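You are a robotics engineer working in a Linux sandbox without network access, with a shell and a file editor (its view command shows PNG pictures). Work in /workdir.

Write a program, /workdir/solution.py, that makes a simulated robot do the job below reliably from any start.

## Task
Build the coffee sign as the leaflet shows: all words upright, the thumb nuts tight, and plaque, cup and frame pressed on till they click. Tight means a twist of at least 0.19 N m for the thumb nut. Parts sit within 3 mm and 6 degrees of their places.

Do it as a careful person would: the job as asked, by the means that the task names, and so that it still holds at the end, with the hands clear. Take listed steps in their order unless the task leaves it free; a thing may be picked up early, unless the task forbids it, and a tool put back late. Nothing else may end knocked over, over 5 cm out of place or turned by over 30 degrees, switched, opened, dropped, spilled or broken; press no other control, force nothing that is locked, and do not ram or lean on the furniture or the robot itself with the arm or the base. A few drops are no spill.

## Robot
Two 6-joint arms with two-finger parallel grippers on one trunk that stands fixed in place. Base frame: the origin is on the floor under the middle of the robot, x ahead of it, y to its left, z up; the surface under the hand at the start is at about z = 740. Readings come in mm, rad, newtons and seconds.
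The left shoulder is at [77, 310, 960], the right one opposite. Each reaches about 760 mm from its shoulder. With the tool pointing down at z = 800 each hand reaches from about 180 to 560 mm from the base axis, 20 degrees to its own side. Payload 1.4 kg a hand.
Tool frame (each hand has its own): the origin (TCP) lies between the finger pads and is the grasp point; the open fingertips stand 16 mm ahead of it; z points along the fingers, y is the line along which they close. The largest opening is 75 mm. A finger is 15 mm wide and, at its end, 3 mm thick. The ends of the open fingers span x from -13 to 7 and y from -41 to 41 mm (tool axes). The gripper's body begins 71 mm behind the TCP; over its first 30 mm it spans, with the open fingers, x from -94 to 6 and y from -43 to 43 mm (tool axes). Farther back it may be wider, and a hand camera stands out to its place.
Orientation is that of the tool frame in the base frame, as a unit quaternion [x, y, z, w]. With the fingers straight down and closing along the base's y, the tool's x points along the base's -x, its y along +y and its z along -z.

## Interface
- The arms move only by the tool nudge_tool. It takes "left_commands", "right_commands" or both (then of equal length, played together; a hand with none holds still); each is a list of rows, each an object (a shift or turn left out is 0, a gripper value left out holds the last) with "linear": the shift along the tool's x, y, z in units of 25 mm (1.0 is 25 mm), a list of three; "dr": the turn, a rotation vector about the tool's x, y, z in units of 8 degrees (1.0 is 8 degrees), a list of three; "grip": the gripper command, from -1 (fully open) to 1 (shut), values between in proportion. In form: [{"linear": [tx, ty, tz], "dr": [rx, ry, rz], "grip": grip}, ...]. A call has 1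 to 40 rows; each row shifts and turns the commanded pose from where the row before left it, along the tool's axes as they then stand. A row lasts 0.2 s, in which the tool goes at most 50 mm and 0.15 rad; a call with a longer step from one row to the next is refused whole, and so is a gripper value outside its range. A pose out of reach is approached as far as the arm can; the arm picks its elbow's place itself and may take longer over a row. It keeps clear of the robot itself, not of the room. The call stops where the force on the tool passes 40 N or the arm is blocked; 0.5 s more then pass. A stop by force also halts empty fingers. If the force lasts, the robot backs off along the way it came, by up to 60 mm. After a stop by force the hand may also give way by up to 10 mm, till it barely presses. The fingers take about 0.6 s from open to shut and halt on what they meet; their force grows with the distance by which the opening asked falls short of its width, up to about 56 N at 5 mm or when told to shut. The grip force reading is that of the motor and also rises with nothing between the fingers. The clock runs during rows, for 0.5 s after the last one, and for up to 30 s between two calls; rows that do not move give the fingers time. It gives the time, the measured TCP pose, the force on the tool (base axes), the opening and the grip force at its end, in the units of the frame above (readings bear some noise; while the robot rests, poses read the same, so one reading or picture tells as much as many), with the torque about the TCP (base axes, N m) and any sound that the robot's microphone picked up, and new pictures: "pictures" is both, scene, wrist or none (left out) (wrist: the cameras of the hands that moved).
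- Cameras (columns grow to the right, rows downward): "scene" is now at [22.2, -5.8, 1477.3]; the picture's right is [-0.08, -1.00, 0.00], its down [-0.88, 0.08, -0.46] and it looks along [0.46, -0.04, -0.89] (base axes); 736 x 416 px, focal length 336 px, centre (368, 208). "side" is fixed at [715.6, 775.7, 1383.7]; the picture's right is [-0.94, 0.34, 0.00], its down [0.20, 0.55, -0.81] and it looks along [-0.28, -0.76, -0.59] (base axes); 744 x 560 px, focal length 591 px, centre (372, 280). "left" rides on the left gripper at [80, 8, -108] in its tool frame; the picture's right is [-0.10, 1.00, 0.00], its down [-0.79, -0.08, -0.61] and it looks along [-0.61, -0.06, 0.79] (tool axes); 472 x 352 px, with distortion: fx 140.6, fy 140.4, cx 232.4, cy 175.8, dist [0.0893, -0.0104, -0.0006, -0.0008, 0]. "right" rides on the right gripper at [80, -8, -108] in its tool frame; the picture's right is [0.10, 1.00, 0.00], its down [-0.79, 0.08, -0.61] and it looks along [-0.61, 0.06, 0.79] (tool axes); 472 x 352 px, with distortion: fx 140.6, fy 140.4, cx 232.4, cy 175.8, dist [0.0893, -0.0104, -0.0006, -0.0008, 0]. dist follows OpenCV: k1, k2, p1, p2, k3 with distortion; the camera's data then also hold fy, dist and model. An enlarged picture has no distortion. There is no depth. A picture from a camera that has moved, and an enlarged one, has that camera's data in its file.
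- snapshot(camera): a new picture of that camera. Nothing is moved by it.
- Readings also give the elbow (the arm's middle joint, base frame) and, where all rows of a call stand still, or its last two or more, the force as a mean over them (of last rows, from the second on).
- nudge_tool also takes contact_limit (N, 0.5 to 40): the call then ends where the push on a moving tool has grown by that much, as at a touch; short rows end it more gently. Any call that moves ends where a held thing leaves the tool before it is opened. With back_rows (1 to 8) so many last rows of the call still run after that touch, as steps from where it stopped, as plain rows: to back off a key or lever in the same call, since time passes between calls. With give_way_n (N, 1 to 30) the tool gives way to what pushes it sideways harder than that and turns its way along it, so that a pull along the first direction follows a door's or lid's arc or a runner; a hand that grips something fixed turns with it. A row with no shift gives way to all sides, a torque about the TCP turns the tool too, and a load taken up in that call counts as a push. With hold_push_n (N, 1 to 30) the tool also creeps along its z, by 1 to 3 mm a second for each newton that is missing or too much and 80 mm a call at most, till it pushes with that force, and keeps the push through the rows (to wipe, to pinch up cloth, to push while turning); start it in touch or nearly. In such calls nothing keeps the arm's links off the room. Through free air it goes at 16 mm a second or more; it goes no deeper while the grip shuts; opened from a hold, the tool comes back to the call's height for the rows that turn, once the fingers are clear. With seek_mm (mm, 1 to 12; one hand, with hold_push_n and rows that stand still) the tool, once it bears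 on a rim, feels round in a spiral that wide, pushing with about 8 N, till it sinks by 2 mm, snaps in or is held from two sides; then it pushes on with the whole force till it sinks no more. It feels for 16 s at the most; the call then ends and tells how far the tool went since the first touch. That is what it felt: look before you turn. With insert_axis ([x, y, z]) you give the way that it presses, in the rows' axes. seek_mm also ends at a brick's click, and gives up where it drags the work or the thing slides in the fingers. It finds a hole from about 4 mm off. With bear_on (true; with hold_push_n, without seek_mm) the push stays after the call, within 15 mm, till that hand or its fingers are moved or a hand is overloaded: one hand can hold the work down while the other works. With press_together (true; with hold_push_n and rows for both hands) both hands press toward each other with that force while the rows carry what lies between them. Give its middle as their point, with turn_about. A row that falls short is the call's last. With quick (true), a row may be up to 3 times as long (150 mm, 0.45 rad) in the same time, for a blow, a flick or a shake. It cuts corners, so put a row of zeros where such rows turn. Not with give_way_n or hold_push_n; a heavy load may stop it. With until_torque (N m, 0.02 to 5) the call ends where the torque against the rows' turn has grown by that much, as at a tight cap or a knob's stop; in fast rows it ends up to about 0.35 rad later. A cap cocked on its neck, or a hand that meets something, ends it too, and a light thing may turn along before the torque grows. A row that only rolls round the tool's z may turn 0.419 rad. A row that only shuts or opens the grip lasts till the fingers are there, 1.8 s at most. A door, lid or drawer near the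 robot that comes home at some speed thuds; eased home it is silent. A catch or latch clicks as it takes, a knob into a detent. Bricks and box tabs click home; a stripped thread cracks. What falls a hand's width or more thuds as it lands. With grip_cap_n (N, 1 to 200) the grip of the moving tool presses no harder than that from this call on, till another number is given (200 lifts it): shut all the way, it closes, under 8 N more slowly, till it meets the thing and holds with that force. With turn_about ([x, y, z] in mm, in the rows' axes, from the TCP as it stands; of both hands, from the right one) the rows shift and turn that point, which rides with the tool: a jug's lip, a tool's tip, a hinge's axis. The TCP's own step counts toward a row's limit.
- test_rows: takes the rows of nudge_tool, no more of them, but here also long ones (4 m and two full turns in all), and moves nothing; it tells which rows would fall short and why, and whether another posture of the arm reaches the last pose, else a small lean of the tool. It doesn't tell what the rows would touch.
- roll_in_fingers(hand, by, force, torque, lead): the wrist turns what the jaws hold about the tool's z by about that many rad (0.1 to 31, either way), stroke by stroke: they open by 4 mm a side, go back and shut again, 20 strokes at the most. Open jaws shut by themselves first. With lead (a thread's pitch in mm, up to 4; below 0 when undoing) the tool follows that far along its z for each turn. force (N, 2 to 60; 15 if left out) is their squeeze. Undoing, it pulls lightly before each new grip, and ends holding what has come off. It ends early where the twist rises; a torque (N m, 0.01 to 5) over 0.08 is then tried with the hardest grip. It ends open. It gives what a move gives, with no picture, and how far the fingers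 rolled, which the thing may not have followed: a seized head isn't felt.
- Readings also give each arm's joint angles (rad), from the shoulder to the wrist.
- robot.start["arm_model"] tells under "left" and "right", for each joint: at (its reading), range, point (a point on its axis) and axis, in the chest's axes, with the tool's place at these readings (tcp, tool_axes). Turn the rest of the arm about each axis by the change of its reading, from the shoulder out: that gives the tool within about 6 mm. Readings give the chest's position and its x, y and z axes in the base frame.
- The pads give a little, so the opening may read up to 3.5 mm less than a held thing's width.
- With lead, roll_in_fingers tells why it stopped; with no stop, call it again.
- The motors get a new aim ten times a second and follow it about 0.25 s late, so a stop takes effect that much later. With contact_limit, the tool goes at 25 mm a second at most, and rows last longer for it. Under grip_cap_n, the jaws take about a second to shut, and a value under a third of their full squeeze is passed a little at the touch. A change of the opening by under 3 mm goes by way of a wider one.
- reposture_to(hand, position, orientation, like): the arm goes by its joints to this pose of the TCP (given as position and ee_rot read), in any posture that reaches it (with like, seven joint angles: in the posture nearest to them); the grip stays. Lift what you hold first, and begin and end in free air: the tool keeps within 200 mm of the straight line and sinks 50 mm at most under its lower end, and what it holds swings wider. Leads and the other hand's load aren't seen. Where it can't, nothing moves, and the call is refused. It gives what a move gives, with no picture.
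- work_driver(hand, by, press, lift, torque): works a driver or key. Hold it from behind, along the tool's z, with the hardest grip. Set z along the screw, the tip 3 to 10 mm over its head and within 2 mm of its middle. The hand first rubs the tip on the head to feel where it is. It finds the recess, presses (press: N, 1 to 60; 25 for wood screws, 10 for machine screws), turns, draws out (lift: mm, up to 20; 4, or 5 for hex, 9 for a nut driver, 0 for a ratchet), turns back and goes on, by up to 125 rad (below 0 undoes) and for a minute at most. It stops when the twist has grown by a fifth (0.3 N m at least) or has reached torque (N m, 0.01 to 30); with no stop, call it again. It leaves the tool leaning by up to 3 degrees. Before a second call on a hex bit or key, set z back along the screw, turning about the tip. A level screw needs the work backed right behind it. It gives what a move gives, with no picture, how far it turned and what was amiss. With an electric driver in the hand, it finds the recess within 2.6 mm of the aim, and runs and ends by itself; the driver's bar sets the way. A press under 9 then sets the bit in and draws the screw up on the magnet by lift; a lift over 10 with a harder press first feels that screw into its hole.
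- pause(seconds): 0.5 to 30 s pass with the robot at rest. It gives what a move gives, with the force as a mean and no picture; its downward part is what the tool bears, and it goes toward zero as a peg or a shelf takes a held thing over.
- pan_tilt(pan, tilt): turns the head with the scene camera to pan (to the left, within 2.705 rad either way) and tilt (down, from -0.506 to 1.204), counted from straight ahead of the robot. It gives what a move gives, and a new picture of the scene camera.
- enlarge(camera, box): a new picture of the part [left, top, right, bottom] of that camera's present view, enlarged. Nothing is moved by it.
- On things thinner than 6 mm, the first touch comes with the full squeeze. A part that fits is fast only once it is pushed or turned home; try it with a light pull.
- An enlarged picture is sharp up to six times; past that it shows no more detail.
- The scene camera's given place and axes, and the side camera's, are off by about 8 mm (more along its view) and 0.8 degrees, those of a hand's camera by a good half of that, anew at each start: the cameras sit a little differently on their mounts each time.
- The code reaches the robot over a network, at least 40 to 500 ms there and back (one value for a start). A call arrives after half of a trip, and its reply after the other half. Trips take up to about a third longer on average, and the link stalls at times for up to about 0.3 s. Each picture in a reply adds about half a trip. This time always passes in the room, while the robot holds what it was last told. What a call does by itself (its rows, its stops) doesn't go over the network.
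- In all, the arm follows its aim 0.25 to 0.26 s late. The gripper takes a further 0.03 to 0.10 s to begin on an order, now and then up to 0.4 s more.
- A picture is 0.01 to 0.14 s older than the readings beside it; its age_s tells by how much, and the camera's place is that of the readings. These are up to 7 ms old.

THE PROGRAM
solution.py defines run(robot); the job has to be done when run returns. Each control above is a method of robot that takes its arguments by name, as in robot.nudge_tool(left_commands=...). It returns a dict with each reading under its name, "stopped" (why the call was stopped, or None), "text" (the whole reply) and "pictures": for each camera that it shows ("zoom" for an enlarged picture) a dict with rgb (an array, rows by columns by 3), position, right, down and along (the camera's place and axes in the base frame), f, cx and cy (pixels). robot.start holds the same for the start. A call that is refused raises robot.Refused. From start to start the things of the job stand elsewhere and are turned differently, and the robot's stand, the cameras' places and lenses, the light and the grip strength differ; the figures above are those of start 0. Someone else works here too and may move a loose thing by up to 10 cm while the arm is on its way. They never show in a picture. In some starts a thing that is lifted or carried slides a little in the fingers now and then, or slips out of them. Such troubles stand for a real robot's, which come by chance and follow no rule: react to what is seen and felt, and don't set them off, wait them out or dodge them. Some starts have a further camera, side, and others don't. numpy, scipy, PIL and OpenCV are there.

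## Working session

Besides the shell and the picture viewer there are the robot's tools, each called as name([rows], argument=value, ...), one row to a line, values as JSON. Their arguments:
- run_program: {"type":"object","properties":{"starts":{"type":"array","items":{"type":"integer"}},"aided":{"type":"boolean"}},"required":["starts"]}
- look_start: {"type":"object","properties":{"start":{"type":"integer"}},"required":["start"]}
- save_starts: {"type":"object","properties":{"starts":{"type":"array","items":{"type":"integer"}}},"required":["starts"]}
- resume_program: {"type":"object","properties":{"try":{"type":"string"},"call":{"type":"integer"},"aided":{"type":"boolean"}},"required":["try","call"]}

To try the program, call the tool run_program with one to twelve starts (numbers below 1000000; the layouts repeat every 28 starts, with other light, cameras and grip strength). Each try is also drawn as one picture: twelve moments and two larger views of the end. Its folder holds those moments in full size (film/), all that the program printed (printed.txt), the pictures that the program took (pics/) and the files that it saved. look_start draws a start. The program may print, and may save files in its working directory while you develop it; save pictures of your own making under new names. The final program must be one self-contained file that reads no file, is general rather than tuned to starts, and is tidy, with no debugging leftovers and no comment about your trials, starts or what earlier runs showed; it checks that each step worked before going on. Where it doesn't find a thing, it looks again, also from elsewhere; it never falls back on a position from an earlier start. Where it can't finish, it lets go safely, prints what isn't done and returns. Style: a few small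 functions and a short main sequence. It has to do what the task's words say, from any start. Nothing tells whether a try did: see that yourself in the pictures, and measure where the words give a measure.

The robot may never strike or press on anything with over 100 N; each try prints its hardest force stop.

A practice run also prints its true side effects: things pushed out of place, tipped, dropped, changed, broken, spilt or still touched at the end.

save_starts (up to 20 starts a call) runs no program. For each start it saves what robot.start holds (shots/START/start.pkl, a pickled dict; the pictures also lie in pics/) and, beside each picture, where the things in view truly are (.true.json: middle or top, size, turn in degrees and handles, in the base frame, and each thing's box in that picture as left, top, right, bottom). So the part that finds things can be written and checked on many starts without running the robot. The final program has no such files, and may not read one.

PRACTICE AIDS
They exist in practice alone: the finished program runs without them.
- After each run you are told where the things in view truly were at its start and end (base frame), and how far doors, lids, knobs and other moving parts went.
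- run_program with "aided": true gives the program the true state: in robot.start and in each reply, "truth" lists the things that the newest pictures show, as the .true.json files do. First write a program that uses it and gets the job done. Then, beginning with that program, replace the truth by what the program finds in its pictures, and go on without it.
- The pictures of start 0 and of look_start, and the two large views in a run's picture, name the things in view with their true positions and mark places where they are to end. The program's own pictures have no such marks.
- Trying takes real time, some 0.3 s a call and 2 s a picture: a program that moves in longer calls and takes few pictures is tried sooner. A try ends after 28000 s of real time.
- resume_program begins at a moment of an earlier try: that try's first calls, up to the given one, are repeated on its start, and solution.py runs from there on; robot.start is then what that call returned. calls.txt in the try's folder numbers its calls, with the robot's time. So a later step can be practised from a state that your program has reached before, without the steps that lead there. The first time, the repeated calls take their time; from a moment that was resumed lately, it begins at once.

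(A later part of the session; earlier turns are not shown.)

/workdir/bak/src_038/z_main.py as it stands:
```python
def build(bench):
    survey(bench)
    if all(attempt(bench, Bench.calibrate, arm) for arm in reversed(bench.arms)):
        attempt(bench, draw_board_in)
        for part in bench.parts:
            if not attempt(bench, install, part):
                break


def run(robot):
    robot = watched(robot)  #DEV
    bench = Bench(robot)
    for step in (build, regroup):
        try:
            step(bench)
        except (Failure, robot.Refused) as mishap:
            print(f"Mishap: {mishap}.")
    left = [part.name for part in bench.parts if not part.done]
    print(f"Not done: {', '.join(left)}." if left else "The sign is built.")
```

```bash
cd /workdir; cat src/p_act.py src/z_main.py
```

```text
# ---------------------------------------------------------------- handling

ROLL = -78 * DEG    # as near to a quarter turn as the hand gets without touching the table


def reach_for(bench, thing, arm, grip, opening):
    """Lines the fingers up just above a thing till a look confirms it, and lowers them to their place on it."""
    note("reach", thing.name, arm.hand, tw(thing.pose)[[0, 1, 5]], grip[:2, 3], np.arcsin(grip[2, 0]) / DEG)  #DEV
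    bench.visit(arm, hovering(thing.pose @ grip))
    arm.open_to(opening)
    for _ in range(3):
        bench.look(arm, {thing.parent or thing: sliding(2, 3)})
        note("  off", (arm.tool.pose - raised(thing.pose @ grip, 17))[:3, 3])  #DEV
        if length((arm.tool.pose - raised(thing.pose @ grip, 17))[:3, 3] * (1, 1, 0.4)) < 2.5:
            break
        arm.settle(raised(thing.pose @ grip, 17), 1.0)
    arm.glide(thing.pose @ grip, pace=3)
    note("  down", (arm.tool.pose - thing.pose @ grip)[:3, 3], arm.force)  #DEV
    if (arm.tool.pose - thing.pose @ grip)[2, 3] > 6:
        raise Failure(f"the fingers do not get down at the {thing.name}")


def grasp(thing, arm, width):
    arm.open_to(0)
    note(" gripped", float(arm.opening), arm.force)  #DEV
    if not width - 4 < arm.opening < width + 1.5:
        raise Failure(f"the fingers missed the {thing.name}")


def pick_up(bench, part, costs):
    """Lifts a part by the cheapest of its grips. Returns the arm that holds it."""
    grips = GRIPS[part.shape]
    arm, number = cheapest(bench, part, costs)
    grip = grips.poses[number]
    reach_for(bench, part, arm, grip, grips.opening)
    arm.grasp = untwist(twist(inv(arm.tool.pose) @ part.pose @ grip) * (1, 0, 1, 0, 1, 0)) @ inv(grip)
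    grasp(part, arm, grips.width)
    arm.held, part.parent, part.local = part, arm.tool, arm.grasp
    arm.glide(hovering(arm.tool.pose))
    return arm


def withdraw(arm, opening):
    """Opens the fingers where they are and lifts them clear."""
    arm.held = None
    arm.open_to(opening)
    arm.trim(0.5)
    arm.glide(hovering(arm.tool.pose))


def look_at_load(bench, arm, over_board=True):
    """Looks how the held part sits between the pads, along which it may have slid."""
    part, axes = arm.held, adjoint(inv(arm.grasp) @ pose((0, 0, 10)))
    part.local = arm.grasp
    doubts = {part: axes @ spread((1.2, 0.4, 0.8), (0.4, 2.5, 0.4)) @ axes.T}
    if over_board:
        corners = apply(part.pose, part.shape.corners)
        bench.look(arm, doubts | {bench.board: sliding(1.5, 1)}, corners if part.shape in (NUT, CUP) else None, corners)
    else:
        bench.look(arm, doubts)
    note("  in hand", tw(part.local @ inv(arm.grasp)))  #DEV
    if length(offsets(part, arm.tool.pose @ arm.grasp)).max() > 2.5:
        arm.grasp = part.local


def offsets(part, target):
    """How far each corner of a part is from where it would be at a target pose."""
    return apply(part.pose, part.shape.corners) - apply(target, part.shape.corners)


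def push(arm, depth, force):
    """Lowers the tool step by step, by a depth at most, till it bears with a force, and eases off."""
    start, height, idle = arm.aim, arm.read[2, 3], arm.force[2]
    for above, below in itertools.pairwise(np.linspace(0, depth, int(depth / 3.5) + 2)):
        went = arm.follow([raised(start, -step) for step in np.linspace(above, below, 4)[1:]])
        if not went or (arm.force[2] - idle > force and arm.read[2, 3] > height - below + 1):
            break
    note("  pushed", below, idle, arm.force, (arm.read - start)[:3, 3])  #DEV
    if went and arm.force[2] - idle > 4:
        arm.follow([raised(start, arm.read[2, 3] - height)] * 2)


def slide(arm, way):
    """Eases the tool sideways, bearing down a little, till it has gone this way or sinks."""
    start, step = arm.read, np.r_[unit(way), -0.15]
    for count in range(1, 16):
        arm.follow([pose(step) @ arm.aim])
        gone = (arm.read - start)[:3, 3]
        note("   slid", gone, arm.force)  #DEV
        if gone[:2] @ unit(way) > length(way) or gone[2] < -1.5:
            break
    arm.follow([pose((*(-0.5 * count * step[:2]), 0)) @ arm.aim])


def lay_down(bench, arm, spot, surveyed=False):
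    """Lays the held part on the table; not if it meets something that has got there since the last survey."""
    part = arm.held
    note("put", part.name, tw(spot)[[0, 1, 5]])  #DEV
    bench.visit(arm, hovering(spot @ inv(part.local)))
    with contextlib.suppress(Failure):
        look_at_load(bench, arm, over_board=False)
    arm.settle(raised(spot @ inv(arm.grasp), 7), 1.0)
    push(arm, 9, 8)
    note("  laid", (arm.tool.pose @ arm.grasp - spot)[2, 3])  #DEV
    if (arm.tool.pose - spot @ inv(arm.grasp))[2, 3] > 4.5 and not surveyed:
        raise Failure(f"something lies under the {part.name}")
    part.parent, part.local = None, spot
    withdraw(arm, GRIPS[part.shape].opening)


def carry(bench, part, costs, spot):
    """Takes a part to another place on the table."""
    arm = pick_up(bench, part, costs)
    lay_down(bench, arm, spot)
    bench.look(arm, {part: sliding(2, 3)})


def clear_way(bench, thing, goal):
    """Carries off the loose parts that lie where a thing is going to be slid."""
    lane, board = np.zeros(MAP_SIZE, np.uint8), goal if thing is bench.board else bench.board.pose
    stamp(lane, np.vstack([apply(thing.pose, thing.shape.corners), apply(goal, 1.1 * thing.shape.corners)]), 1)
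    for part in bench.loose():
        if part is not thing and lane[cells(apply(part.pose, part.shape.points))].any():
            there = 3 * reach_costs(bench, GRIPS[part.shape], board @ part.seats).min(0)
            carry(bench, part, *stopover(bench, part, grip_costs(bench, part, part.pose), there, lane)[1:])


def rake(bench, part):
    """Slides a part that no hand can grasp to where one can."""
    arm, grip, goal = best_rake(bench, part)
    clear_way(bench, part, goal)
    reach_for(bench, part, arm, grip, 0)
    note("rake", tw(arm.tool.pose)[:3], np.arcsin(grip[2, 1]) / DEG, (goal @ grip)[:3, 3])  #DEV
    arm.glide(goal @ grip, pace=4)
    note("  ended", tw(arm.tool.pose)[:3], arm.force)  #DEV
    withdraw(arm, 0)
    survey(bench)


def roll_over(bench, nut):
    """Rolls a tumbled nut back by a quarter turn, about the line between the pads; makes room for that first."""
    tipped = pose(turn=(ROLL, 0, 0))
    tipped = raised(tipped, -apply(tipped, nut.shape.corners)[:, 2].min())
    there = BLOCKED * np.array([abs(tool[0, 1]) < 0.99 or apply(tool, hand_points(NUT_WIDTH))[:, 2].min() < 1
                                for tool in tipped @ GRIPS[nut.shape].poses])
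    here = grip_costs(bench, nut, nut.pose)
    note("roll", SHAPE_NAMES()[nut.shape], here.min(), (here + there).min())  #DEV
    if (here + there).min() > 10:
        return carry(bench, nut, *stopover(bench, nut, here, there)[1:])
    _, costs, spot = stopover(bench, nut, here + there, there, tipped=tipped)
    lay_down(bench, pick_up(bench, nut, costs), spot)
    survey(bench)


def fetch(bench, part):
    """Gets a part into a hand, held so that it can go on one of its seats. Returns the arm and that seat."""
    twins = bench.loose(part.shape) if part.shape is not TAG else []
    heres, theres = [grip_costs(bench, t, t.pose) for t in twins], [seat_costs(bench, t).min(0) for t in twins]
    reassign(twins, [[min((here + there).min(), 30) for here in heres] for there in theres])
    for _ in range(9):
        if part not in bench.things:
            raise Failure(f"the {part.name} was not found")
        here, there = grip_costs(bench, part, part.pose), seat_costs(bench, part)
        direct = here + there.min(0)
        note("fetch", part.name, here.min(), there.min(), direct.min())  #DEV
        if here.min() >= BLOCKED:
            rake(bench, part)
            continue
        if part.shape is not part.upright:
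            roll_over(bench, part)
            continue
        if direct.min() > here.min() + there.min() + 5:
            total, first_leg, spot = stopover(bench, part, here, there.min(0))
            note(" stopover", total)  #DEV
            if total + 5 < direct.min():
                carry(bench, part, first_leg, spot)
                continue
        arm = pick_up(bench, part, direct)
        return arm, Body(part.seats[there[:, bench.arms.index(arm), arm.grip_number()].argmin()], parent=bench.board)
    raise Failure(f"the {part.name} cannot be held as its seat needs")


def draw_board_in(bench):
    """Pulls a far board by one of its pins to where the hands can work on it upright."""
    board = bench.board
    excess = apply(board.pose, (0, 12, 0))[0] - WORK_DISTANCE
    if excess < 35:
        return
    goal = pose((-excess, 0, 0)) @ board.pose
    clear_way(bench, board, goal)
    handle = min(HANDLES, key=lambda grips: (board.pose @ grips.poses[0])[0, 3])
    costs = grip_costs(bench, board, board.pose, handle) + reach_costs(bench, handle, goal)
    arm, number = cheapest(bench, board, costs)
    reach_for(bench, board, arm, handle.poses[number], handle.opening)
    grasp(board, arm, handle.width)
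    end = goal @ handle.poses[number]
    arm.glide(end, pace=4)
    arm.glide(pose((*np.clip((end - arm.tool.pose)[:2, 3], -30, 30), 0)) @ end, pace=4)     # the soft arm lags
    note(" drawn", tw(arm.tool.pose)[:3] - end[:3, 3], arm.force, float(arm.opening))  #DEV
    arm.glide(arm.tool.pose)
    withdraw(arm, 20)
    survey(bench)


# ---------------------------------------------------------------- the main sequence

def regroup(bench):
    """Lifts the hands clear, finds everything again and lays down what a hand still holds."""
    for arm in bench.arms:
        if arm.held and abs(arm.opening - GRIPS[arm.held.shape].width) < 5:
            arm.trim(1)
            arm.glide(hovering(arm.tool.pose), pace=5)
        elif not arm.parked:
            if arm.held:
                arm.held.come_loose()
            withdraw(arm, arm.opening + SPARE_OPENING)
    survey(bench)
    for arm in bench.arms:
        if arm.held:
            there = seat_costs(bench, arm.held).min(0)
            here = np.full(there.shape, BLOCKED)
            here[bench.arms.index(arm), arm.grip_number()] = 0
            lay_down(bench, arm, stopover(bench, arm.held, here, there)[2], surveyed=True)
            survey(bench)


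@contextlib.contextmanager
def mishaps_reported(robot):
    try:
        yield
    except (Failure, robot.Refused) as mishap:
        note("MISHAP", mishap)  #DEV
        print(f"Mishap: {mishap}.")


def attempt(bench, step, *arguments, tries=6):
    """Does a step, regrouping after each mishap; tells whether it came off."""
    for retry in range(tries):
        bench.retries = retry
        with mishaps_reported(bench.robot):
            if retry:
                regroup(bench)
            if bench.board not in bench.things:
                raise Failure("the board was not found")
            step(bench, *arguments)
            mark(bench)  #DEV
            return True
        mark(bench)  #DEV
    return False


def run(robot):
    robot = watched(robot)  #DEV
    bench = Bench(robot)
    with mishaps_reported(robot):
        survey(bench)
    if all(attempt(bench, Bench.calibrate, arm) for arm in reversed(bench.arms)):
        attempt(bench, draw_board_in)
        for part in bench.parts:
            if not attempt(bench, install, part):
                break
    with mishaps_reported(robot):
        regroup(bench)
    left = [part.name for part in bench.parts if not part.done]
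    print(f"Not done: {', '.join(left)}." if left else "The sign is built.")
```

```bash
cd /workdir; cat src/r_build.py src/m_plan.py
```

```text
# ---------------------------------------------------------------- building

TIGHT = 0.4     # N m as read, well over the twist asked for even with the joints' friction in the reading


def line_up(bench, arm, seat, height):
    """Brings the held part exactly over its seat."""
    part = arm.held
    look_at_load(bench, arm)
    for _ in range(5):
        arm.settle(raised(seat.pose, height) @ inv(part.local))
        look_at_load(bench, arm)
        miss = offsets(part, raised(seat.pose, height))
        note(" miss", tw(inv(raised(seat.pose, height)) @ part.pose))  #DEV
        if length(miss[:, :2].mean(0)) < 0.55 and length(miss[:, :2]).max() < 1.0 and abs(miss[:, 2]).max() < 2.2:
            break


def way_in(part, seat):
    """Which way and how far a part that rests on its pins has to slide; a short rail slips off a long one downhill."""
    miss = offsets(part, seat)
    way = -np.average(miss[:, :2], axis=0, weights=np.exp(miss[:, 2] / 2))
    if part.shape is SHORT_RAIL and np.ptp(miss[:, 2]) > 4:
        way = way / 2 + unit(part.pose[:2, 2])
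    return way + 0.4 * unit(way)


def lower(bench, arm, seat, depth, force, allowed):
    """Pushes the held part to an allowed height over its seat, sliding it where it sticks; tells if it got there."""
    part = arm.held
    for retry in range(3):
        if retry:
            slide(arm, way_in(part, seat.pose))
        push(arm, depth, force)
        if "snap" in arm.heard:
            return True
        look_at_load(bench, arm)
        note(" depth", tw(inv(seat.pose) @ part.pose), offsets(part, seat.pose)[:, 2].max())  #DEV
        if offsets(part, seat.pose)[:, 2].max() < allowed:
            return True
    return False


def insert(bench, arm, seat):
    """Lines the held part up and lowers it over its pins; tells whether it went on, and else lifts it off."""
    part = arm.held
    entry = {TAG: STUD_TOP, NUT: STUD_TOP, SHORT_RAIL: BOARD_TOP + THICK}.get(part.shape, PEG_TOP) - seat.local[2, 3]
    line_up(bench, arm, seat, entry + 3)
    stages = {TAG: [(9, 7, entry - 3), (entry + 6, 7, 3.5)], NUT: [(18, 5, 3)]}.get(part.shape, [(entry + 24, 14, 5)])
    if all(lower(bench, arm, seat, *stage) for stage in stages):
        return True
    arm.glide(raised(arm.tool.pose, entry + 8 - offsets(part, seat.pose)[:, 2].min()), pace=3)
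    return False


def place(bench, part):
    """Sets a loose part on its pins and lets go of it."""
    arm, seat = fetch(bench, part)
    bench.visit(arm, hovering(seat.pose @ inv(part.local)))
    arm.heard = ""
    if not any(insert(bench, arm, seat) for _ in range(4)):
        raise Failure(f"the {part.name} does not go on its pins")
    if offsets(part, seat.pose)[:, 2].max() < -4 and part.shape is NUT:
        raise Failure(f"the {part.name} does not catch the thread")
    part.parent, part.local = bench.board, seat.local
    withdraw(arm, GRIPS[part.shape].opening)
    part.clicked = "snap" in arm.heard
    if bench.look(arm, {bench.board: sliding(2, 2)}).support(part) < SEEN and not part.clicked:
        part.come_loose()
        raise Failure(f"the {part.name} did not stay on its seat")


def press_home(bench, part):
    """Presses on a part over each of its pegs, which click one by one, and again if one of them pops out."""
    for _ in range(3):
        heard = ""
        for presses in OVER_PEGS[part.shape]:
            arm, number = cheapest(bench, part, grip_costs(bench, part, part.pose, presses))
            reach_for(bench, part, arm, presses.poses[number], 0)
            arm.heard = ""
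            push(arm, 36, 24)
            withdraw(arm, 0)
            heard += arm.heard
            part.clicked |= "snap" in heard
        if part.clicked and "pop" not in heard:
            return
    raise Failure(f"the {part.name} does not click home")


def turn_nut(arm, axis, grip, sweep):
    """Turns a gripped nut clockwise. Returns the angle reached and whether it is tight.

    Once the nut resists, the hand turns slowly and bears down, so that the board doesn't turn along.
    """
    angle, torques = 0, []
    while angle < sweep - DEG:
        if 0 < len(torques) < 5 or sum(torques[-2:]) > 0.25:
            angle += 3 * DEG
            arm.follow([arm.aim_for(axis @ flat(0, 0, -angle, -min(0.6 * len(torques), 8)) @ grip)])
            torques.append(arm.torque[2])
            if sum(torques[-2:]) > 2 * TIGHT or sum(torques[-5:]) > 4.1 * TIGHT:
                note("  tight", angle / DEG, np.array(torques))  #DEV
                return angle, True
        elif arm.follow(arc(arm, axis, grip, angle, sweep, 0.1), until_torque=0.15):
            angle = sweep
        else:
            reached = sweep / 2 - yaw_of(flat(0, 0, sweep / 2) @ inv(axis) @ arm.tool.pose @ inv(grip))
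            angle, torques = max(reached, angle), [0]
    note("  turned", arm.torque, arm.force, np.array(torques))  #DEV
    return angle, False


def arc(arm, axis, grip, start, end, step):
    angles = np.linspace(start, end, int(abs(end - start) / step) + 2)[1:]
    return [arm.aim_for(axis @ flat(0, 0, -angle, 0) @ grip) for angle in angles]


def tighten(bench, nut):
    """Screws a nut down its stud, stroke by stroke, till it is tight."""
    arm, grip, sweep = best_stroke(bench, nut)
    note("tighten", nut.name, arm.hand, sweep / DEG, np.arcsin(grip[2, 0]) / DEG)  #DEV
    stud, yaw, width = nut.seats[0, :2, 3], yaw_of(nut.pose), GRIPS[NUT].width
    bench.visit(arm, raised(nut.pose @ grip, 25))
    arm.open_to(width + 17)
    for _ in range(int(70 / sweep)):
        before = nut.local
        try:
            bench.look(arm, {nut: spread((0.2, 0.2, 1.5), (0.5, 0.5, 3)), bench.board: sliding(3, 3)})
            before = flat(*stud, yaw_of(before), np.clip(nut.local[2, 3], BOARD_TOP + TAG_THICK + 0.5, STUD_TOP))
        finally:
            nut.local = before
        note(" nut", nut.local[2, 3], tw(bench.board.pose)[[0, 1, 5]])  #DEV
        axis, height = flat(*nut.pose[:2, 3], yaw, nut.pose[2, 3]), nut.local[2, 3]
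        arm.settle(axis @ grip, 0.8)
        grasp(nut, arm, width)
        angle, tight = turn_nut(arm, raised(axis, -2 if height > THREAD_TOP - 1.5 else 0), grip, sweep)
        if tight and height < (BOARD_TOP + TAG_THICK + THREAD_TOP) / 2:
            return withdraw(arm, width + 17)
        arm.open_to(width + 17)
        arm.trim(1)
        arm.follow(arc(arm, raised(axis, 1), grip, angle, 0, 0.14))
        if tight:
            break
    raise Failure(f"the {nut.name} does not run down its stud")


def install(bench, part):
    if part.parent is None:
        place(bench, part)
    if part.shape is NUT:
        tighten(bench, part)
    elif part.shape in OVER_PEGS:
        press_home(bench, part)
    part.done = True


# ---------------------------------------------------------------- choosing hands, grips and places

BLOCKED = 1000.0
WORK_DISTANCE = 445.0


def reach_costs(bench, grips, places):
    """What it costs to hold a thing at each of some places, by each arm (rows) and each grip (columns).

    The costs are shaken up when a step keeps failing, so that it is tried in other ways.
    """
    tools = places[..., None, :, :] @ grips.poses
    room = np.stack([leeway(arm.joints_at(np.array([tools, hovering(tools)]))).min(0) for arm in bench.arms], -2)
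    shake = np.random.default_rng(bench.retries).uniform(0, 1.5 * max(bench.retries - 1, 0), room.shape[-2:])
    return np.where(room > 0.04, grips.costs + shake + (np.maximum(0.4 - room, 0) / 0.18) ** 2, BLOCKED)


def grip_costs(bench, thing, places, grips=None):
    """As reach_costs, with more where the hand comes near other things."""
    grips, heights = grips or GRIPS[thing.shape], bench.heights(without=None if thing is bench.board else thing)
    tools, points = places[..., None, :, :] @ grips.poses, hand_points(grips.opening)
    crowding = sum(cost * (headroom(grown(grid, margin), tools, points) < 0.3) for grid, margin, cost
                   in ((heights, 0, BLOCKED), (heights, 2, 4), (heights, 6, 1), (bench.fixtures, 30, 3)))
    return reach_costs(bench, grips, places) + crowding[..., None, :]


def seat_costs(bench, part):
    """The same at each of a part's seats, where a good posture counts more."""
    return 3 * grip_costs(bench, part, bench.board.pose @ part.seats)


def cheapest(bench, thing, costs):
    """The arm and the number of the grip with the least cost."""
    arm, grip = np.unravel_index(costs.argmin(), costs.shape)
    if costs[arm, grip] >= BLOCKED:
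        raise Failure(f"no hand can get at the {thing.name}")
    return bench.arms[arm], grip


def gaps_at(bench, thing, places, keep_clear=0):
    """How much free table a thing would have around it at each of some places."""
    taken = np.uint8((bench.heights(without=thing) > TABLE + 1) | ~bench.tabletop) | keep_clear
    room = CELL * cv2.distanceTransform(1 - taken, cv2.DIST_L2, 3)
    return headroom(TABLE - room, places, np.vstack([thing.shape.points[::every] * (share, share, 0)
                                                     for share, every in ((1, 5), (0.6, 9), (0.2, 19))]))


def stopover(bench, thing, here, there, keep_clear=0, tipped=np.eye(4)):
    """Where best to lay a thing down, flat or tipped, given what each grip costs here and at its goal.

    Returns the cost of the whole way, the costs of the first leg, and the place.
    """
    points = MAP_CORNER + CELL * 8 * np.argwhere(bench.tabletop[::8, ::8])
    turns = np.array([flat(0, 0, yaw) for yaw in np.arange(0, 1 if thing.shape is NUT else 360, 22.5) * DEG])
    spots = (np.array([flat(x, y, z=0) for x, y in points])[:, None] @ (turns @ tipped)).reshape(-1, 4, 4)
    gaps = gaps_at(bench, thing, spots, keep_clear)
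    free = np.random.default_rng(0).permutation(np.flatnonzero(gaps > 7))[:2500]
    if not len(free):
        raise Failure(f"there is no room to lay the {thing.name} down")
    spots, tightness = spots[free], (np.maximum(25 - gaps[free], 0) / 12) ** 2

    def whole_way(costs):
        onward = np.minimum((costs + there).min((1, 2)), 80 + np.minimum(costs.min(2), 40).sum(1))
        return (here + costs).min((1, 2)) + onward + tightness

    near = np.argsort(whole_way(reach_costs(bench, GRIPS[thing.shape], spots)))[:100]
    spots, tightness = spots[near], tightness[near]
    costs = grip_costs(bench, thing, spots)
    best = whole_way(costs).argmin()
    return whole_way(costs)[best], here + costs[best], spots[best]


def best_rake(bench, part):
    """How shut fingers, set behind a part, best slide it to where it can be grasped.

    Returns the arm, the tool's pose on the part, and the pose that the part would end at if there were no gap.
    """
    options = []
    for way in circle(0, 0, 1, 4):
        behind = way * ((part.shape.outline @ way).min() - 20)
        rakes = Grips(0, [(*behind, 3)], axis=(1, 0, 0), leans=range(-48, 49, 8))
        places = np.array([part.pose @ pose((*(15 * step * way), 0)) for step in range(8)])
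        gaps = gaps_at(bench, part, places)
        goals = 2 * grip_costs(bench, part, places).min((1, 2)) + 3 * (gaps < 10) + np.cumsum(1 + 10 * (gaps < 2))
        hands = np.maximum.accumulate(grip_costs(bench, part, places, rakes))
        options += [(hands[step + 1] + goals[step], rakes, places[step + 1]) for step in range(2, 7)]
    costs, rakes, end = min(options, key=lambda option: option[0].min())
    arm, number = cheapest(bench, part, costs)
    return arm, rakes.poses[number], end


def best_stroke(bench, nut):
    """The arm that turns a nut best even if the board creeps away, its grip at a stroke's start, and the angle."""
    costs = grip_costs(bench, nut, np.array([nut.pose, pose((12, 0, 0)) @ nut.pose])).max(0)
    step = costs.shape[1] // 12
    worst = np.maximum.accumulate([np.roll(costs, k * step, axis=1) for k in range(8)])[1:]
    angles = np.arange(1, 8) * 30 * DEG
    totals = worst + 30 / angles[:, None, None]
    longest = totals.min((1, 2)).argmin()
    arm, grip = cheapest(bench, nut, totals[longest])
    return arm, GRIPS[NUT].poses[grip], angles[longest]
```

```bash
cd /workdir; cat src/h_map.py src/i_find.py src/l_survey.py src/c_kit.py
```

```text
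# ---------------------------------------------------------------- the table from above

CELL, MAP_CORNER, MAP_SIZE = 2.0, np.array([0.0, -800.0]), (480, 800)
HOVER = TABLE + 70      # the tool's height at which the fingers and their load clear all of the kit


def hovering(tools):
    """A tool pose, or each of an array, lifted clear of the kit."""
    lifted = tools.copy()
    lifted[..., 2, 3] = np.maximum(tools[..., 2, 3], HOVER)
    return lifted


def cells(points):
    """The index, into a map of the table, of the cells under some points."""
    index = np.clip(((points[..., :2] - MAP_CORNER) / CELL).round().astype(int), 0, np.subtract(MAP_SIZE, 1))
    return index[..., 0], index[..., 1]


def stamp(grid, points, value):
    """Sets the cells within the convex hull of some points."""
    rows, columns = cells(points)
    cv2.fillConvexPoly(grid, cv2.convexHull(np.int32([columns, rows]).T.copy()), float(value))


def height_map(things):
    grid = np.full(MAP_SIZE, TABLE, np.float32)
    solids = [apply(thing.pose, corners) for thing in things for corners in thing.shape.solids]
    for corners in sorted(solids, key=lambda c: c[:, 2].max()):
        stamp(grid, corners, corners[:, 2].max())
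    return grid


def footprints(things, margin=0):
    grid = np.zeros(MAP_SIZE, np.uint8)
    for thing in things:
        stamp(grid, apply(thing.pose, thing.shape.corners), 1)
    return grown(grid, margin) > 0


def clear_of(things, body):
    return not footprints(things)[cells(apply(body.pose, 0.6 * body.shape.points))].any()


def resting(shape, place, heights):
    """The pose in which a shape, let down at a place, comes to rest on a map of heights."""
    under = ndimage.binary_erosion(footprints([Body(place, shape)]))
    spots = np.c_[np.argwhere(under) * CELL + MAP_CORNER - place[:2, 3], np.ones(under.sum())]
    dx, dy, z = optimize.linprog((0, 0, 1), -spots, -heights[under], bounds=[(-0.5, 0.5)] * 2 + [(TABLE, None)]).x
    return pose((*place[:2, 3], z), (dy, -dx, 0)) @ flat(0, 0, yaw_of(place), 0)


def grown(grid, margin):
    size = 2 * round(margin / CELL) + 1
    return cv2.dilate(grid, cv2.getStructuringElement(cv2.MORPH_ELLIPSE, (size, size)))


def headroom(heights, poses, points):
    """For each of an array of poses, how far points that ride on it stay above a map of heights."""
    places = points @ np.swapaxes(poses[..., :3, :3], -1, -2) + poses[..., None, :3, 3]
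    return (places[..., 2] - heights[cells(places)]).min(-1)


# ---------------------------------------------------------------- finding things

# What a guess at a shape may turn out to be: the shape, a further turn in degrees, and an allowance for faint edges.
READINGS = {BOARD: [(BOARD, 0, 0), (BOARD, 180, 0)],
            TAG: [(TAG, 0, 0), (TAG, 180, 0)],
            CUP: [(CUP, yaw, 0) for yaw in range(0, 360, 90)],
            NUT: [(NUT, 0, 0), (NUT_UPSIDE_DOWN, 0, 0.08), *((NUT_ON_RIM, yaw, -0.04) for yaw in range(0, 360, 20))]}


def colours_at(views, points):
    """The colours that the views show at a two-dimensional array of points, and where any view shows them."""
    image, shown = np.zeros(points.shape, np.float32), np.zeros(points.shape[:2], bool)
    for view in views:
        pixels = view.project(points)
        inside = view.contains(pixels, 1)
        image[inside], shown[inside] = sample(view.image, pixels)[inside], True
    return image, shown


class Overview:
    """Pictures from above, joined into maps of edges and of what stands out from the table."""

    def __init__(self, views, height=THICK):
        ground = np.moveaxis(np.indices(MAP_SIZE), 0, -1) * CELL + MAP_CORNER
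        image, shown = colours_at(views, np.dstack([ground, np.full(MAP_SIZE, TABLE + height)]))
        self.views, image, shown = views, cv2.GaussianBlur(image, (0, 0), 0.7), ndimage.minimum_filter(shown, 7)
        dx, dy = np.gradient(np.log(image + 12), axis=(0, 1))
        slopes = np.float32([length(dx * np.cos(a) + dy * np.sin(a)) * shown for a in np.arange(12) * np.pi / 12])
        self.contrast = slopes.max(0)
        self.edges = np.tanh(np.maximum(np.roll(slopes, 6, axis=0) - slopes, 0) / 0.08)
        warm, light = warmth(image), lightness(image)
        self.warm = np.clip((warm - ndimage.grey_opening(warm, 37) - 0.04) / 0.1, 0, 1)
        self.light = np.clip((light - ndimage.uniform_filter(light, 31)) / 0.15, 0, 1)

    def guesses(self, shape, area):
        """Poses within an area at which the outline of a shape's top lies on edges, the likeliest first."""
        rim = np.flatnonzero((shape.upper[:, 2] > 0.99) & (abs(shape.lower[:, 2]) < 0.1) & (shape.solid >= 0))
        sparse = np.cumsum(1 / (shape.lower[rim] @ shape.lower[rim].T > 0.8).sum(1) ** 0.6)
        rim = rim[np.searchsorted(sparse, np.linspace(0, sparse[-1], 36))]
        fill = {BOARD: 1 - self.light, PLAQUE: self.light, NUT: np.maximum(self.warm, self.light)}.get(shape, self.warm)
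        (rows, columns), pad = ndimage.find_objects(np.uint8(area))[0], 90
        maps = np.pad([*self.edges, fill], ((0, 0), (pad, pad), (pad, pad)))

        def mean_under(points, layers):
            shifts = (points[:, :2] / CELL).round().astype(int) + pad
            return sum(maps[k, i:, j:][rows, columns] for k, (i, j) in zip(layers, shifts)) / len(shifts)

        scores, yaws = np.zeros((2, *MAP_SIZE), np.float32)
        for yaw in np.arange(0, np.pi * (2 if shape in (TAG, CUP) else 1), 3.2 / length(shape.outline).max()):
            points, steps = (apply(flat(0, 0, yaw, 0), vectors[rim]) for vectors in (shape.points, shape.steps))
            ways = (np.arctan2(steps[:, 1], steps[:, 0]) * 12 / np.pi).round().astype(int) % 12
            inside = (0.82 if shape is BOARD else 0.7) * points[::4]
            score = mean_under(points, ways) * (0.3 + mean_under(inside, [-1] * len(inside)))
            yaws[rows, columns][score > scores[rows, columns]] = yaw
            scores[rows, columns] = np.maximum(scores[rows, columns], score)
        peaks = np.argwhere((scores == ndimage.maximum_filter(scores, 9)) & (scores > 0.3) & area)
        for peak in peaks[np.argsort(-scores[tuple(peaks.T)])]:
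            yield flat(*(peak * CELL + MAP_CORNER), yaws[tuple(peak)])

    def verify(self, shape, guess, known, riders=()):
        """Fits a shape, with the things that ride on it, near a guess. Returns how well it fits, and its body."""
        body = Body(guess, shape)
        bodies = [body, *(Body(rider.local, rider.shape, body) for rider in riders)]
        doubt = spread((6, 6, 10), (1, 1, 8)) if shape is BOARD else sliding(6, 8)
        quality = Fit(self.views, bodies, {body: doubt}, known, reach=10).quality(body)
        body.local = self.at_height(body.local, TABLE)
        return quality, body

    def at_height(self, place, z):
        """A place laid flat and moved along the line of sight to a height."""
        ray = (place - self.views[0].camera.pose)[:3, 3]
        return flat(*(place[:2, 3] + ray[:2] * (z - place[2, 3]) / ray[2]), yaw_of(place), z)

    def identify(self, shape, guess, known, riders):
        """The best of the readings of a guess: its quality and its body."""
        trials = [(*self.verify(form, guess @ flat(0, 0, yaw * DEG, 0), known, riders), allowance)
                  for form, yaw, allowance in READINGS.get(shape, [(shape, 0, 0)])]
        return max(((quality + allowance, body) for quality, body, allowance in trials), key=lambda pair: pair[0])

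    def sightlines(self, things):
        """The directions in which the edges of some things are seen."""
        eye = self.views[0].camera.pose[:3, 3]
        return unit(np.vstack([apply(t.pose, t.shape.points[t.shape.edges_seen(apply(inv(t.pose), eye))[0]]) - eye
                               for t in things]))

    def perched(self, shape, known):
        """Qualities and bodies for a shape that may have fallen on the known things, and lie there aslant."""
        heights, explained = height_map(known), KDTree(self.sightlines(known))

        def is_new(body):
            return (explained.query(self.sightlines([body]))[0] > 0.003).mean() > 0.5

        higher = Overview(self.views, THICK + 18)
        guesses = (raised(guess, 18) for guess in higher.guesses(shape, footprints(known, 30)))
        for guess in itertools.islice((guess for guess in guesses if is_new(Body(guess, shape))), 6):
            body = self.identify(shape, guess, [], ())[1]
            for reach in (16, 8):
                places = [self.at_height(body.local, TABLE + z) for z in range(38, 0, -3)]
                rests = [resting(body.shape, place, heights) for place in places]
                body.local = rests[np.argmin(abs(np.subtract(rests, places)[:, 2, 3]))]
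                quality = Fit(self.views, [body], {body: spread((4, 4, 1), (2, 2, 5))}, known, reach).quality(body)
            note("  perched", SHAPE_NAMES()[body.shape], quality, is_new(body), tw(body.pose))  #DEV
            if is_new(body):
                yield quality, body

    def find(self, things, area, known, riders=()):
        """Bodies for things of one shape: where they were last seen, or else within an area, clear of known things."""
        shape, count, found, chosen = things[0].shape, len(things), [], []
        last = [flat(*thing.local[:2, 3], yaw_of(thing.local)) for thing in things if thing.local[2, 3] > TABLE / 2]
        for guess in itertools.chain(last, self.guesses(shape, area & ~footprints(known, 8))):
            if not footprints([body for quality, body in found if quality > CERTAIN], 4)[cells(guess[:, 3])]:
                found.append(self.identify(shape, guess, known, riders))
            if sum(quality > CERTAIN for quality, _ in found) == count or len(found) > 4 * count + 8:
                break
        found = [(quality, body) for quality, body in found if clear_of(known, body)]
        if last and known and sum(quality > CERTAIN for quality, _ in found) < count:
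            found += [(quality - 0.12, body) for quality, body in self.perched(shape, known)]
        for quality, body in sorted(found, key=lambda pair: -pair[0]):
            if quality > SEEN and clear_of(chosen, body):
                chosen.append(body)
                body.q = quality  #DEV
        note("  find", count, [(SHAPE_NAMES()[b.shape], round(b.q, 2), *tw(b.pose)[[0, 1, 5]].round()) for b in chosen[:count + 1]])  #DEV
        return chosen[:count]

    def clutter(self, things):
        """Heights for what else stands on the table, taken to be the taller the wider it is."""
        busy = np.uint8((self.contrast > 0.1) & ~footprints(things, 18))
        solid = (1 - grown(1 - grown(busy, 36), 36)) * ~footprints(things, 14)
        depth = CELL * cv2.distanceTransform(solid, cv2.DIST_L2, 3)
        depth *= grown(np.uint8(depth > 30), 50)
        return TABLE + np.clip(np.minimum(3 * (depth - 3), 16 + 1.5 * depth), 0, 200)


def reassign(things, costs):
    """Deals the poses of like things out anew; costs has a row for each thing and a column for each pose."""
    poses = [things[k].local for k in optimize.linear_sum_assignment(np.reshape(costs, [len(things)] * 2))[1]]
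    for thing, local in zip(things, poses):
        thing.local = local


def read_tags(views, tags, bodies):
    """Which of the tags each body is: FF has letters lighter than its ground, and EE is the reddest."""
    face, looks = np.dstack([*np.mgrid[-25:25, -45:25], np.full((50, 70), TAG_THICK)]), []
    for body in bodies:
        colours = colours_at(views, apply(body.pose, face))[0]
        light, (red, green, _) = lightness(colours), np.median(colours, (0, 1)) + 1
        looks.append({"CO tag": 0, "FF tag": 5 * (light.mean() - np.median(light)), "EE tag": red / green - 1.33})
    note("  tags", [[round(float(v), 2) for v in look.values()] for look in looks])  #DEV
    return [tags[k] for k in optimize.linear_sum_assignment([[-look[tag.name] for tag in tags] for look in looks])[1]]


def read_plaque(views, plaque):
    """Turns the plaque's pose round if its words run the other way."""
    ways = [plaque.local, plaque.local @ flat(0, 0, np.pi, 0)]
    spots = prism(PLAQUE_INK, THICK)[:, None] + prism(circle(0, 0, 1, 8), 0)
    note("  ink", [lightness(colours_at(views, apply(way, spots))[0]).mean() for way in ways])  #DEV
    plaque.local = min(ways, key=lambda way: lightness(colours_at(views, apply(way, spots))[0]).mean())


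# ---------------------------------------------------------------- surveying

def viewpoints(bench):
    """Sets of pictures of the table: from the head, from the head turned aside, and from each hand."""
    for pan in (0, 0.3, -0.3):
        bench.head.parent.local = camera_pose(bench.robot.pan_tilt(pan=pan, tilt=1.03)["pictures"]["scene"])
        yield [bench.head.enlarge([(u, v), (u + 0.6, v + 0.34)]) for u in (-0.8, -0.27, 0.26) for v in (-0.3, 0)]
    for arm in bench.arms if bench.board in bench.things else ():
        bench.visit(arm, flat(260, 260 * arm.side, 0, TABLE + 220) @ FINGERS_DOWN)
        bench.look(arm)
        yield [arm.camera.enlarge([(u, v), (u + 1.1, v + 0.8)]) for u in (-1.05, -0.05) for v in (-0.85, -0.15)]


def recognise(bench, views):
    """Adds to the known things those that are missing and show in these pictures."""
    overview, board = Overview(views), bench.board
    area = np.zeros(MAP_SIZE, np.uint8)
    stamp(area, rectangle(160, 840, -660, 660), 1)
    area = (area > 0) & (bench.fixtures < TABLE + 20)
    for shape in (BOARD, TAG, LONG_RAIL, PLAQUE, SHORT_RAIL, CUP, NUT):
        missing = [thing for thing in (board, *bench.parts)
                   if thing.shape is shape and thing.parent is None and thing not in bench.things]
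        riders = [part for part in bench.parts if part.parent in missing]
        found = overview.find(missing, area, bench.things, riders) if missing else []
        if found and shape is TAG:
            missing = read_tags(views, missing, found)
        for thing, body in zip(missing, found):
            thing.local, thing.shape = body.pose, body.shape
            bench.things += [thing, *riders]
        if board not in bench.things:
            return
        if shape in (BOARD, NUT) and views[0].camera is bench.head:
            doubts = {thing: sliding(3, 2) if bench.tabletop.any() else sliding(40, 4)
                      for thing in (board, *bench.loose())}
            fit = (  #DEV
            Fit(views, bench.things, {bench.head: spread(8, 0.8), **doubts}, reach=14 if shape is BOARD else 5)
            )  #DEV
            note("  head", tw(bench.head.local), shot(fit, views, "") if shape is NUT else "", " ".join(f"{t.name}:{fit.support(t):.2f}" for t in bench.things if t.parent or t is board))  #DEV
            overview = Overview(views)
        if found and shape is PLAQUE:
            read_plaque(views, *missing)


def survey(bench):
    """Draws the arms aside and finds the board and all loose parts anew."""
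    for arm in bench.arms:
        bench.park(arm)
    held = [arm.held for arm in bench.arms if arm.held]
    for part in bench.loose():
        part.shape = part.upright
    bench.things = []
    for views in viewpoints(bench):
        recognise(bench, views)
        if bench.things and not bench.tabletop.any():
            hull = np.zeros(MAP_SIZE, np.uint8)
            stamp(hull, np.vstack([apply(thing.pose, thing.shape.corners) for thing in bench.things]), 1)
            bench.tabletop = grown(hull, 10) > 0
            bench.fixtures = np.maximum(bench.fixtures, Overview(views, 0).clutter(bench.things))
        if len(bench.things + held) > len(bench.parts):
            break
    bench.things += held


# ---------------------------------------------------------------- the kit

BOARD_TOP, PEG_TOP, THREAD_TOP, STUD_TOP = 14.0, 21.5, 31.0, 37.0
TAG_THICK, THICK, NUT_WIDTH = 10.4, 13.6, 25.1
STUDS = [(x, 57.0) for x in (-78.0, 0, 78.0)]
TAG_PEGS = [(x, -20.0) for x, _ in STUDS]
SNAP_PEGS = ([(sx * 100.0, sy * 92.7) for sx in (-1, 1) for sy in (-1, 1)]
             + [(sx * 132.7, sy * 55.0) for sx in (-1, 1) for sy in (-1, 1)]
             + [(-77.0, -62.0), (13.0, -62.0), (71.0, -60.0), (85.0, -60.0)])
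TAG_HOLE = 38.0


def pin(x, y, top, radius, tip):
    return np.r_[prism(circle(x, y, radius), BOARD_TOP, top - 1.7), prism(circle(x, y, tip), top)], WARM


def nut_shape(quarters):
    """A thumb nut as it rests when rolled by some quarter turns about its x axis, along which it has two flats."""
    roll = np.array([quarters * np.pi / 2, 0, 0])
    rest = pose((0, 0, NUT_WIDTH / 2 if quarters % 2 else THICK / 2), roll) @ flat(0, 0, 15 * DEG, -THICK / 2)
    solids = [prism(circle(0, 0, 13, 12), 3.8, THICK), prism(circle(0, 0, 6.8), 0, 3.8)]
    holes = [(apply(rest, (0, 0, THICK)), 3.35, roll), (rest[:3, 3], 3.35, roll + (np.pi, 0, 0))]
    return Shape([(apply(rest, corners), LIGHT) for corners in solids[:1 + quarters]], holes[:1 + quarters], 1.5)


BOARD = Shape([(prism(rectangle(-140, 140, -100, 100), 0, BOARD_TOP), DARK)]
              + [pin(x, y, STUD_TOP, 3.0, 2.0) for x, y in STUDS]
              + [pin(x, y, BOARD_TOP + 5.5, 2.88, 1.4) for x, y in TAG_PEGS]
              + [pin(x, y, PEG_TOP, 2.88, 1.4) for x, y in SNAP_PEGS], spacing=4.0)
TAG = Shape([(prism([(-28, -54), (28, -54), (28, 30), (12, 54), (-12, 54), (-28, 30)], 0, TAG_THICK), WARM)],
            holes=[((0, TAG_HOLE, TAG_THICK), 3.55)])
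NUT, NUT_ON_RIM, NUT_UPSIDE_DOWN = (nut_shape(quarters) for quarters in range(3))
PLAQUE = Shape([(prism(rectangle(-68, 68, -12, 12), 0, THICK), LIGHT)])
CUP = Shape([(prism(rectangle(-14, 14, -11, 11), 0, THICK), WARM),
             (prism(rectangle(-19.4, 19.4, -15, -11), 0, THICK), WARM),
             (prism(circle(18.6, 2, 7.3, 24), 0, THICK), WARM)], holes=[((18.6, 2, THICK), 4.0)], spacing=1.5)
LONG_RAIL = Shape([(prism(rectangle(-140, 140, -7.45, 7.45), 0, 14), WARM)], spacing=2.5)
SHORT_RAIL = Shape([(prism(rectangle(-84.7, 84.7, -7.45, 7.45), 0, 14), WARM)], spacing=2.5)


def seats(x, y, yaws=(0,), z=BOARD_TOP):
    return np.array([flat(x, y, yaw * DEG, z) for yaw in yaws])


# The parts in the leaflet's order: name, shape, and the poses on the board that are right for it.
WORDS = dict(zip(("CO", "FF", "EE"), STUDS))
PARTS = [*((f"{word} tag", TAG, seats(x, y - TAG_HOLE)) for word, (x, y) in WORDS.items()),
         *((f"{word} nut", NUT, seats(x, y, range(0, 360, 30), THREAD_TOP)) for word, (x, y) in WORDS.items()),
         ("cup", CUP, seats(78, -60)),
         ("plaque", PLAQUE, seats(-32, -62)),
         ("upper rail", LONG_RAIL, seats(0, 92.7, (0, 180))),
         ("lower rail", LONG_RAIL, seats(0, -92.7, (0, 180))),
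         ("left rail", SHORT_RAIL, seats(-132.7, 0, (90, -90))),
         ("right rail", SHORT_RAIL, seats(132.7, 0, (90, -90)))]
PLAQUE_INK = [(23, 0.5), (-28, 3), (-8, -1), (3, -4.5), (-49, -5)]      # printed spots whose opposites are blank
```

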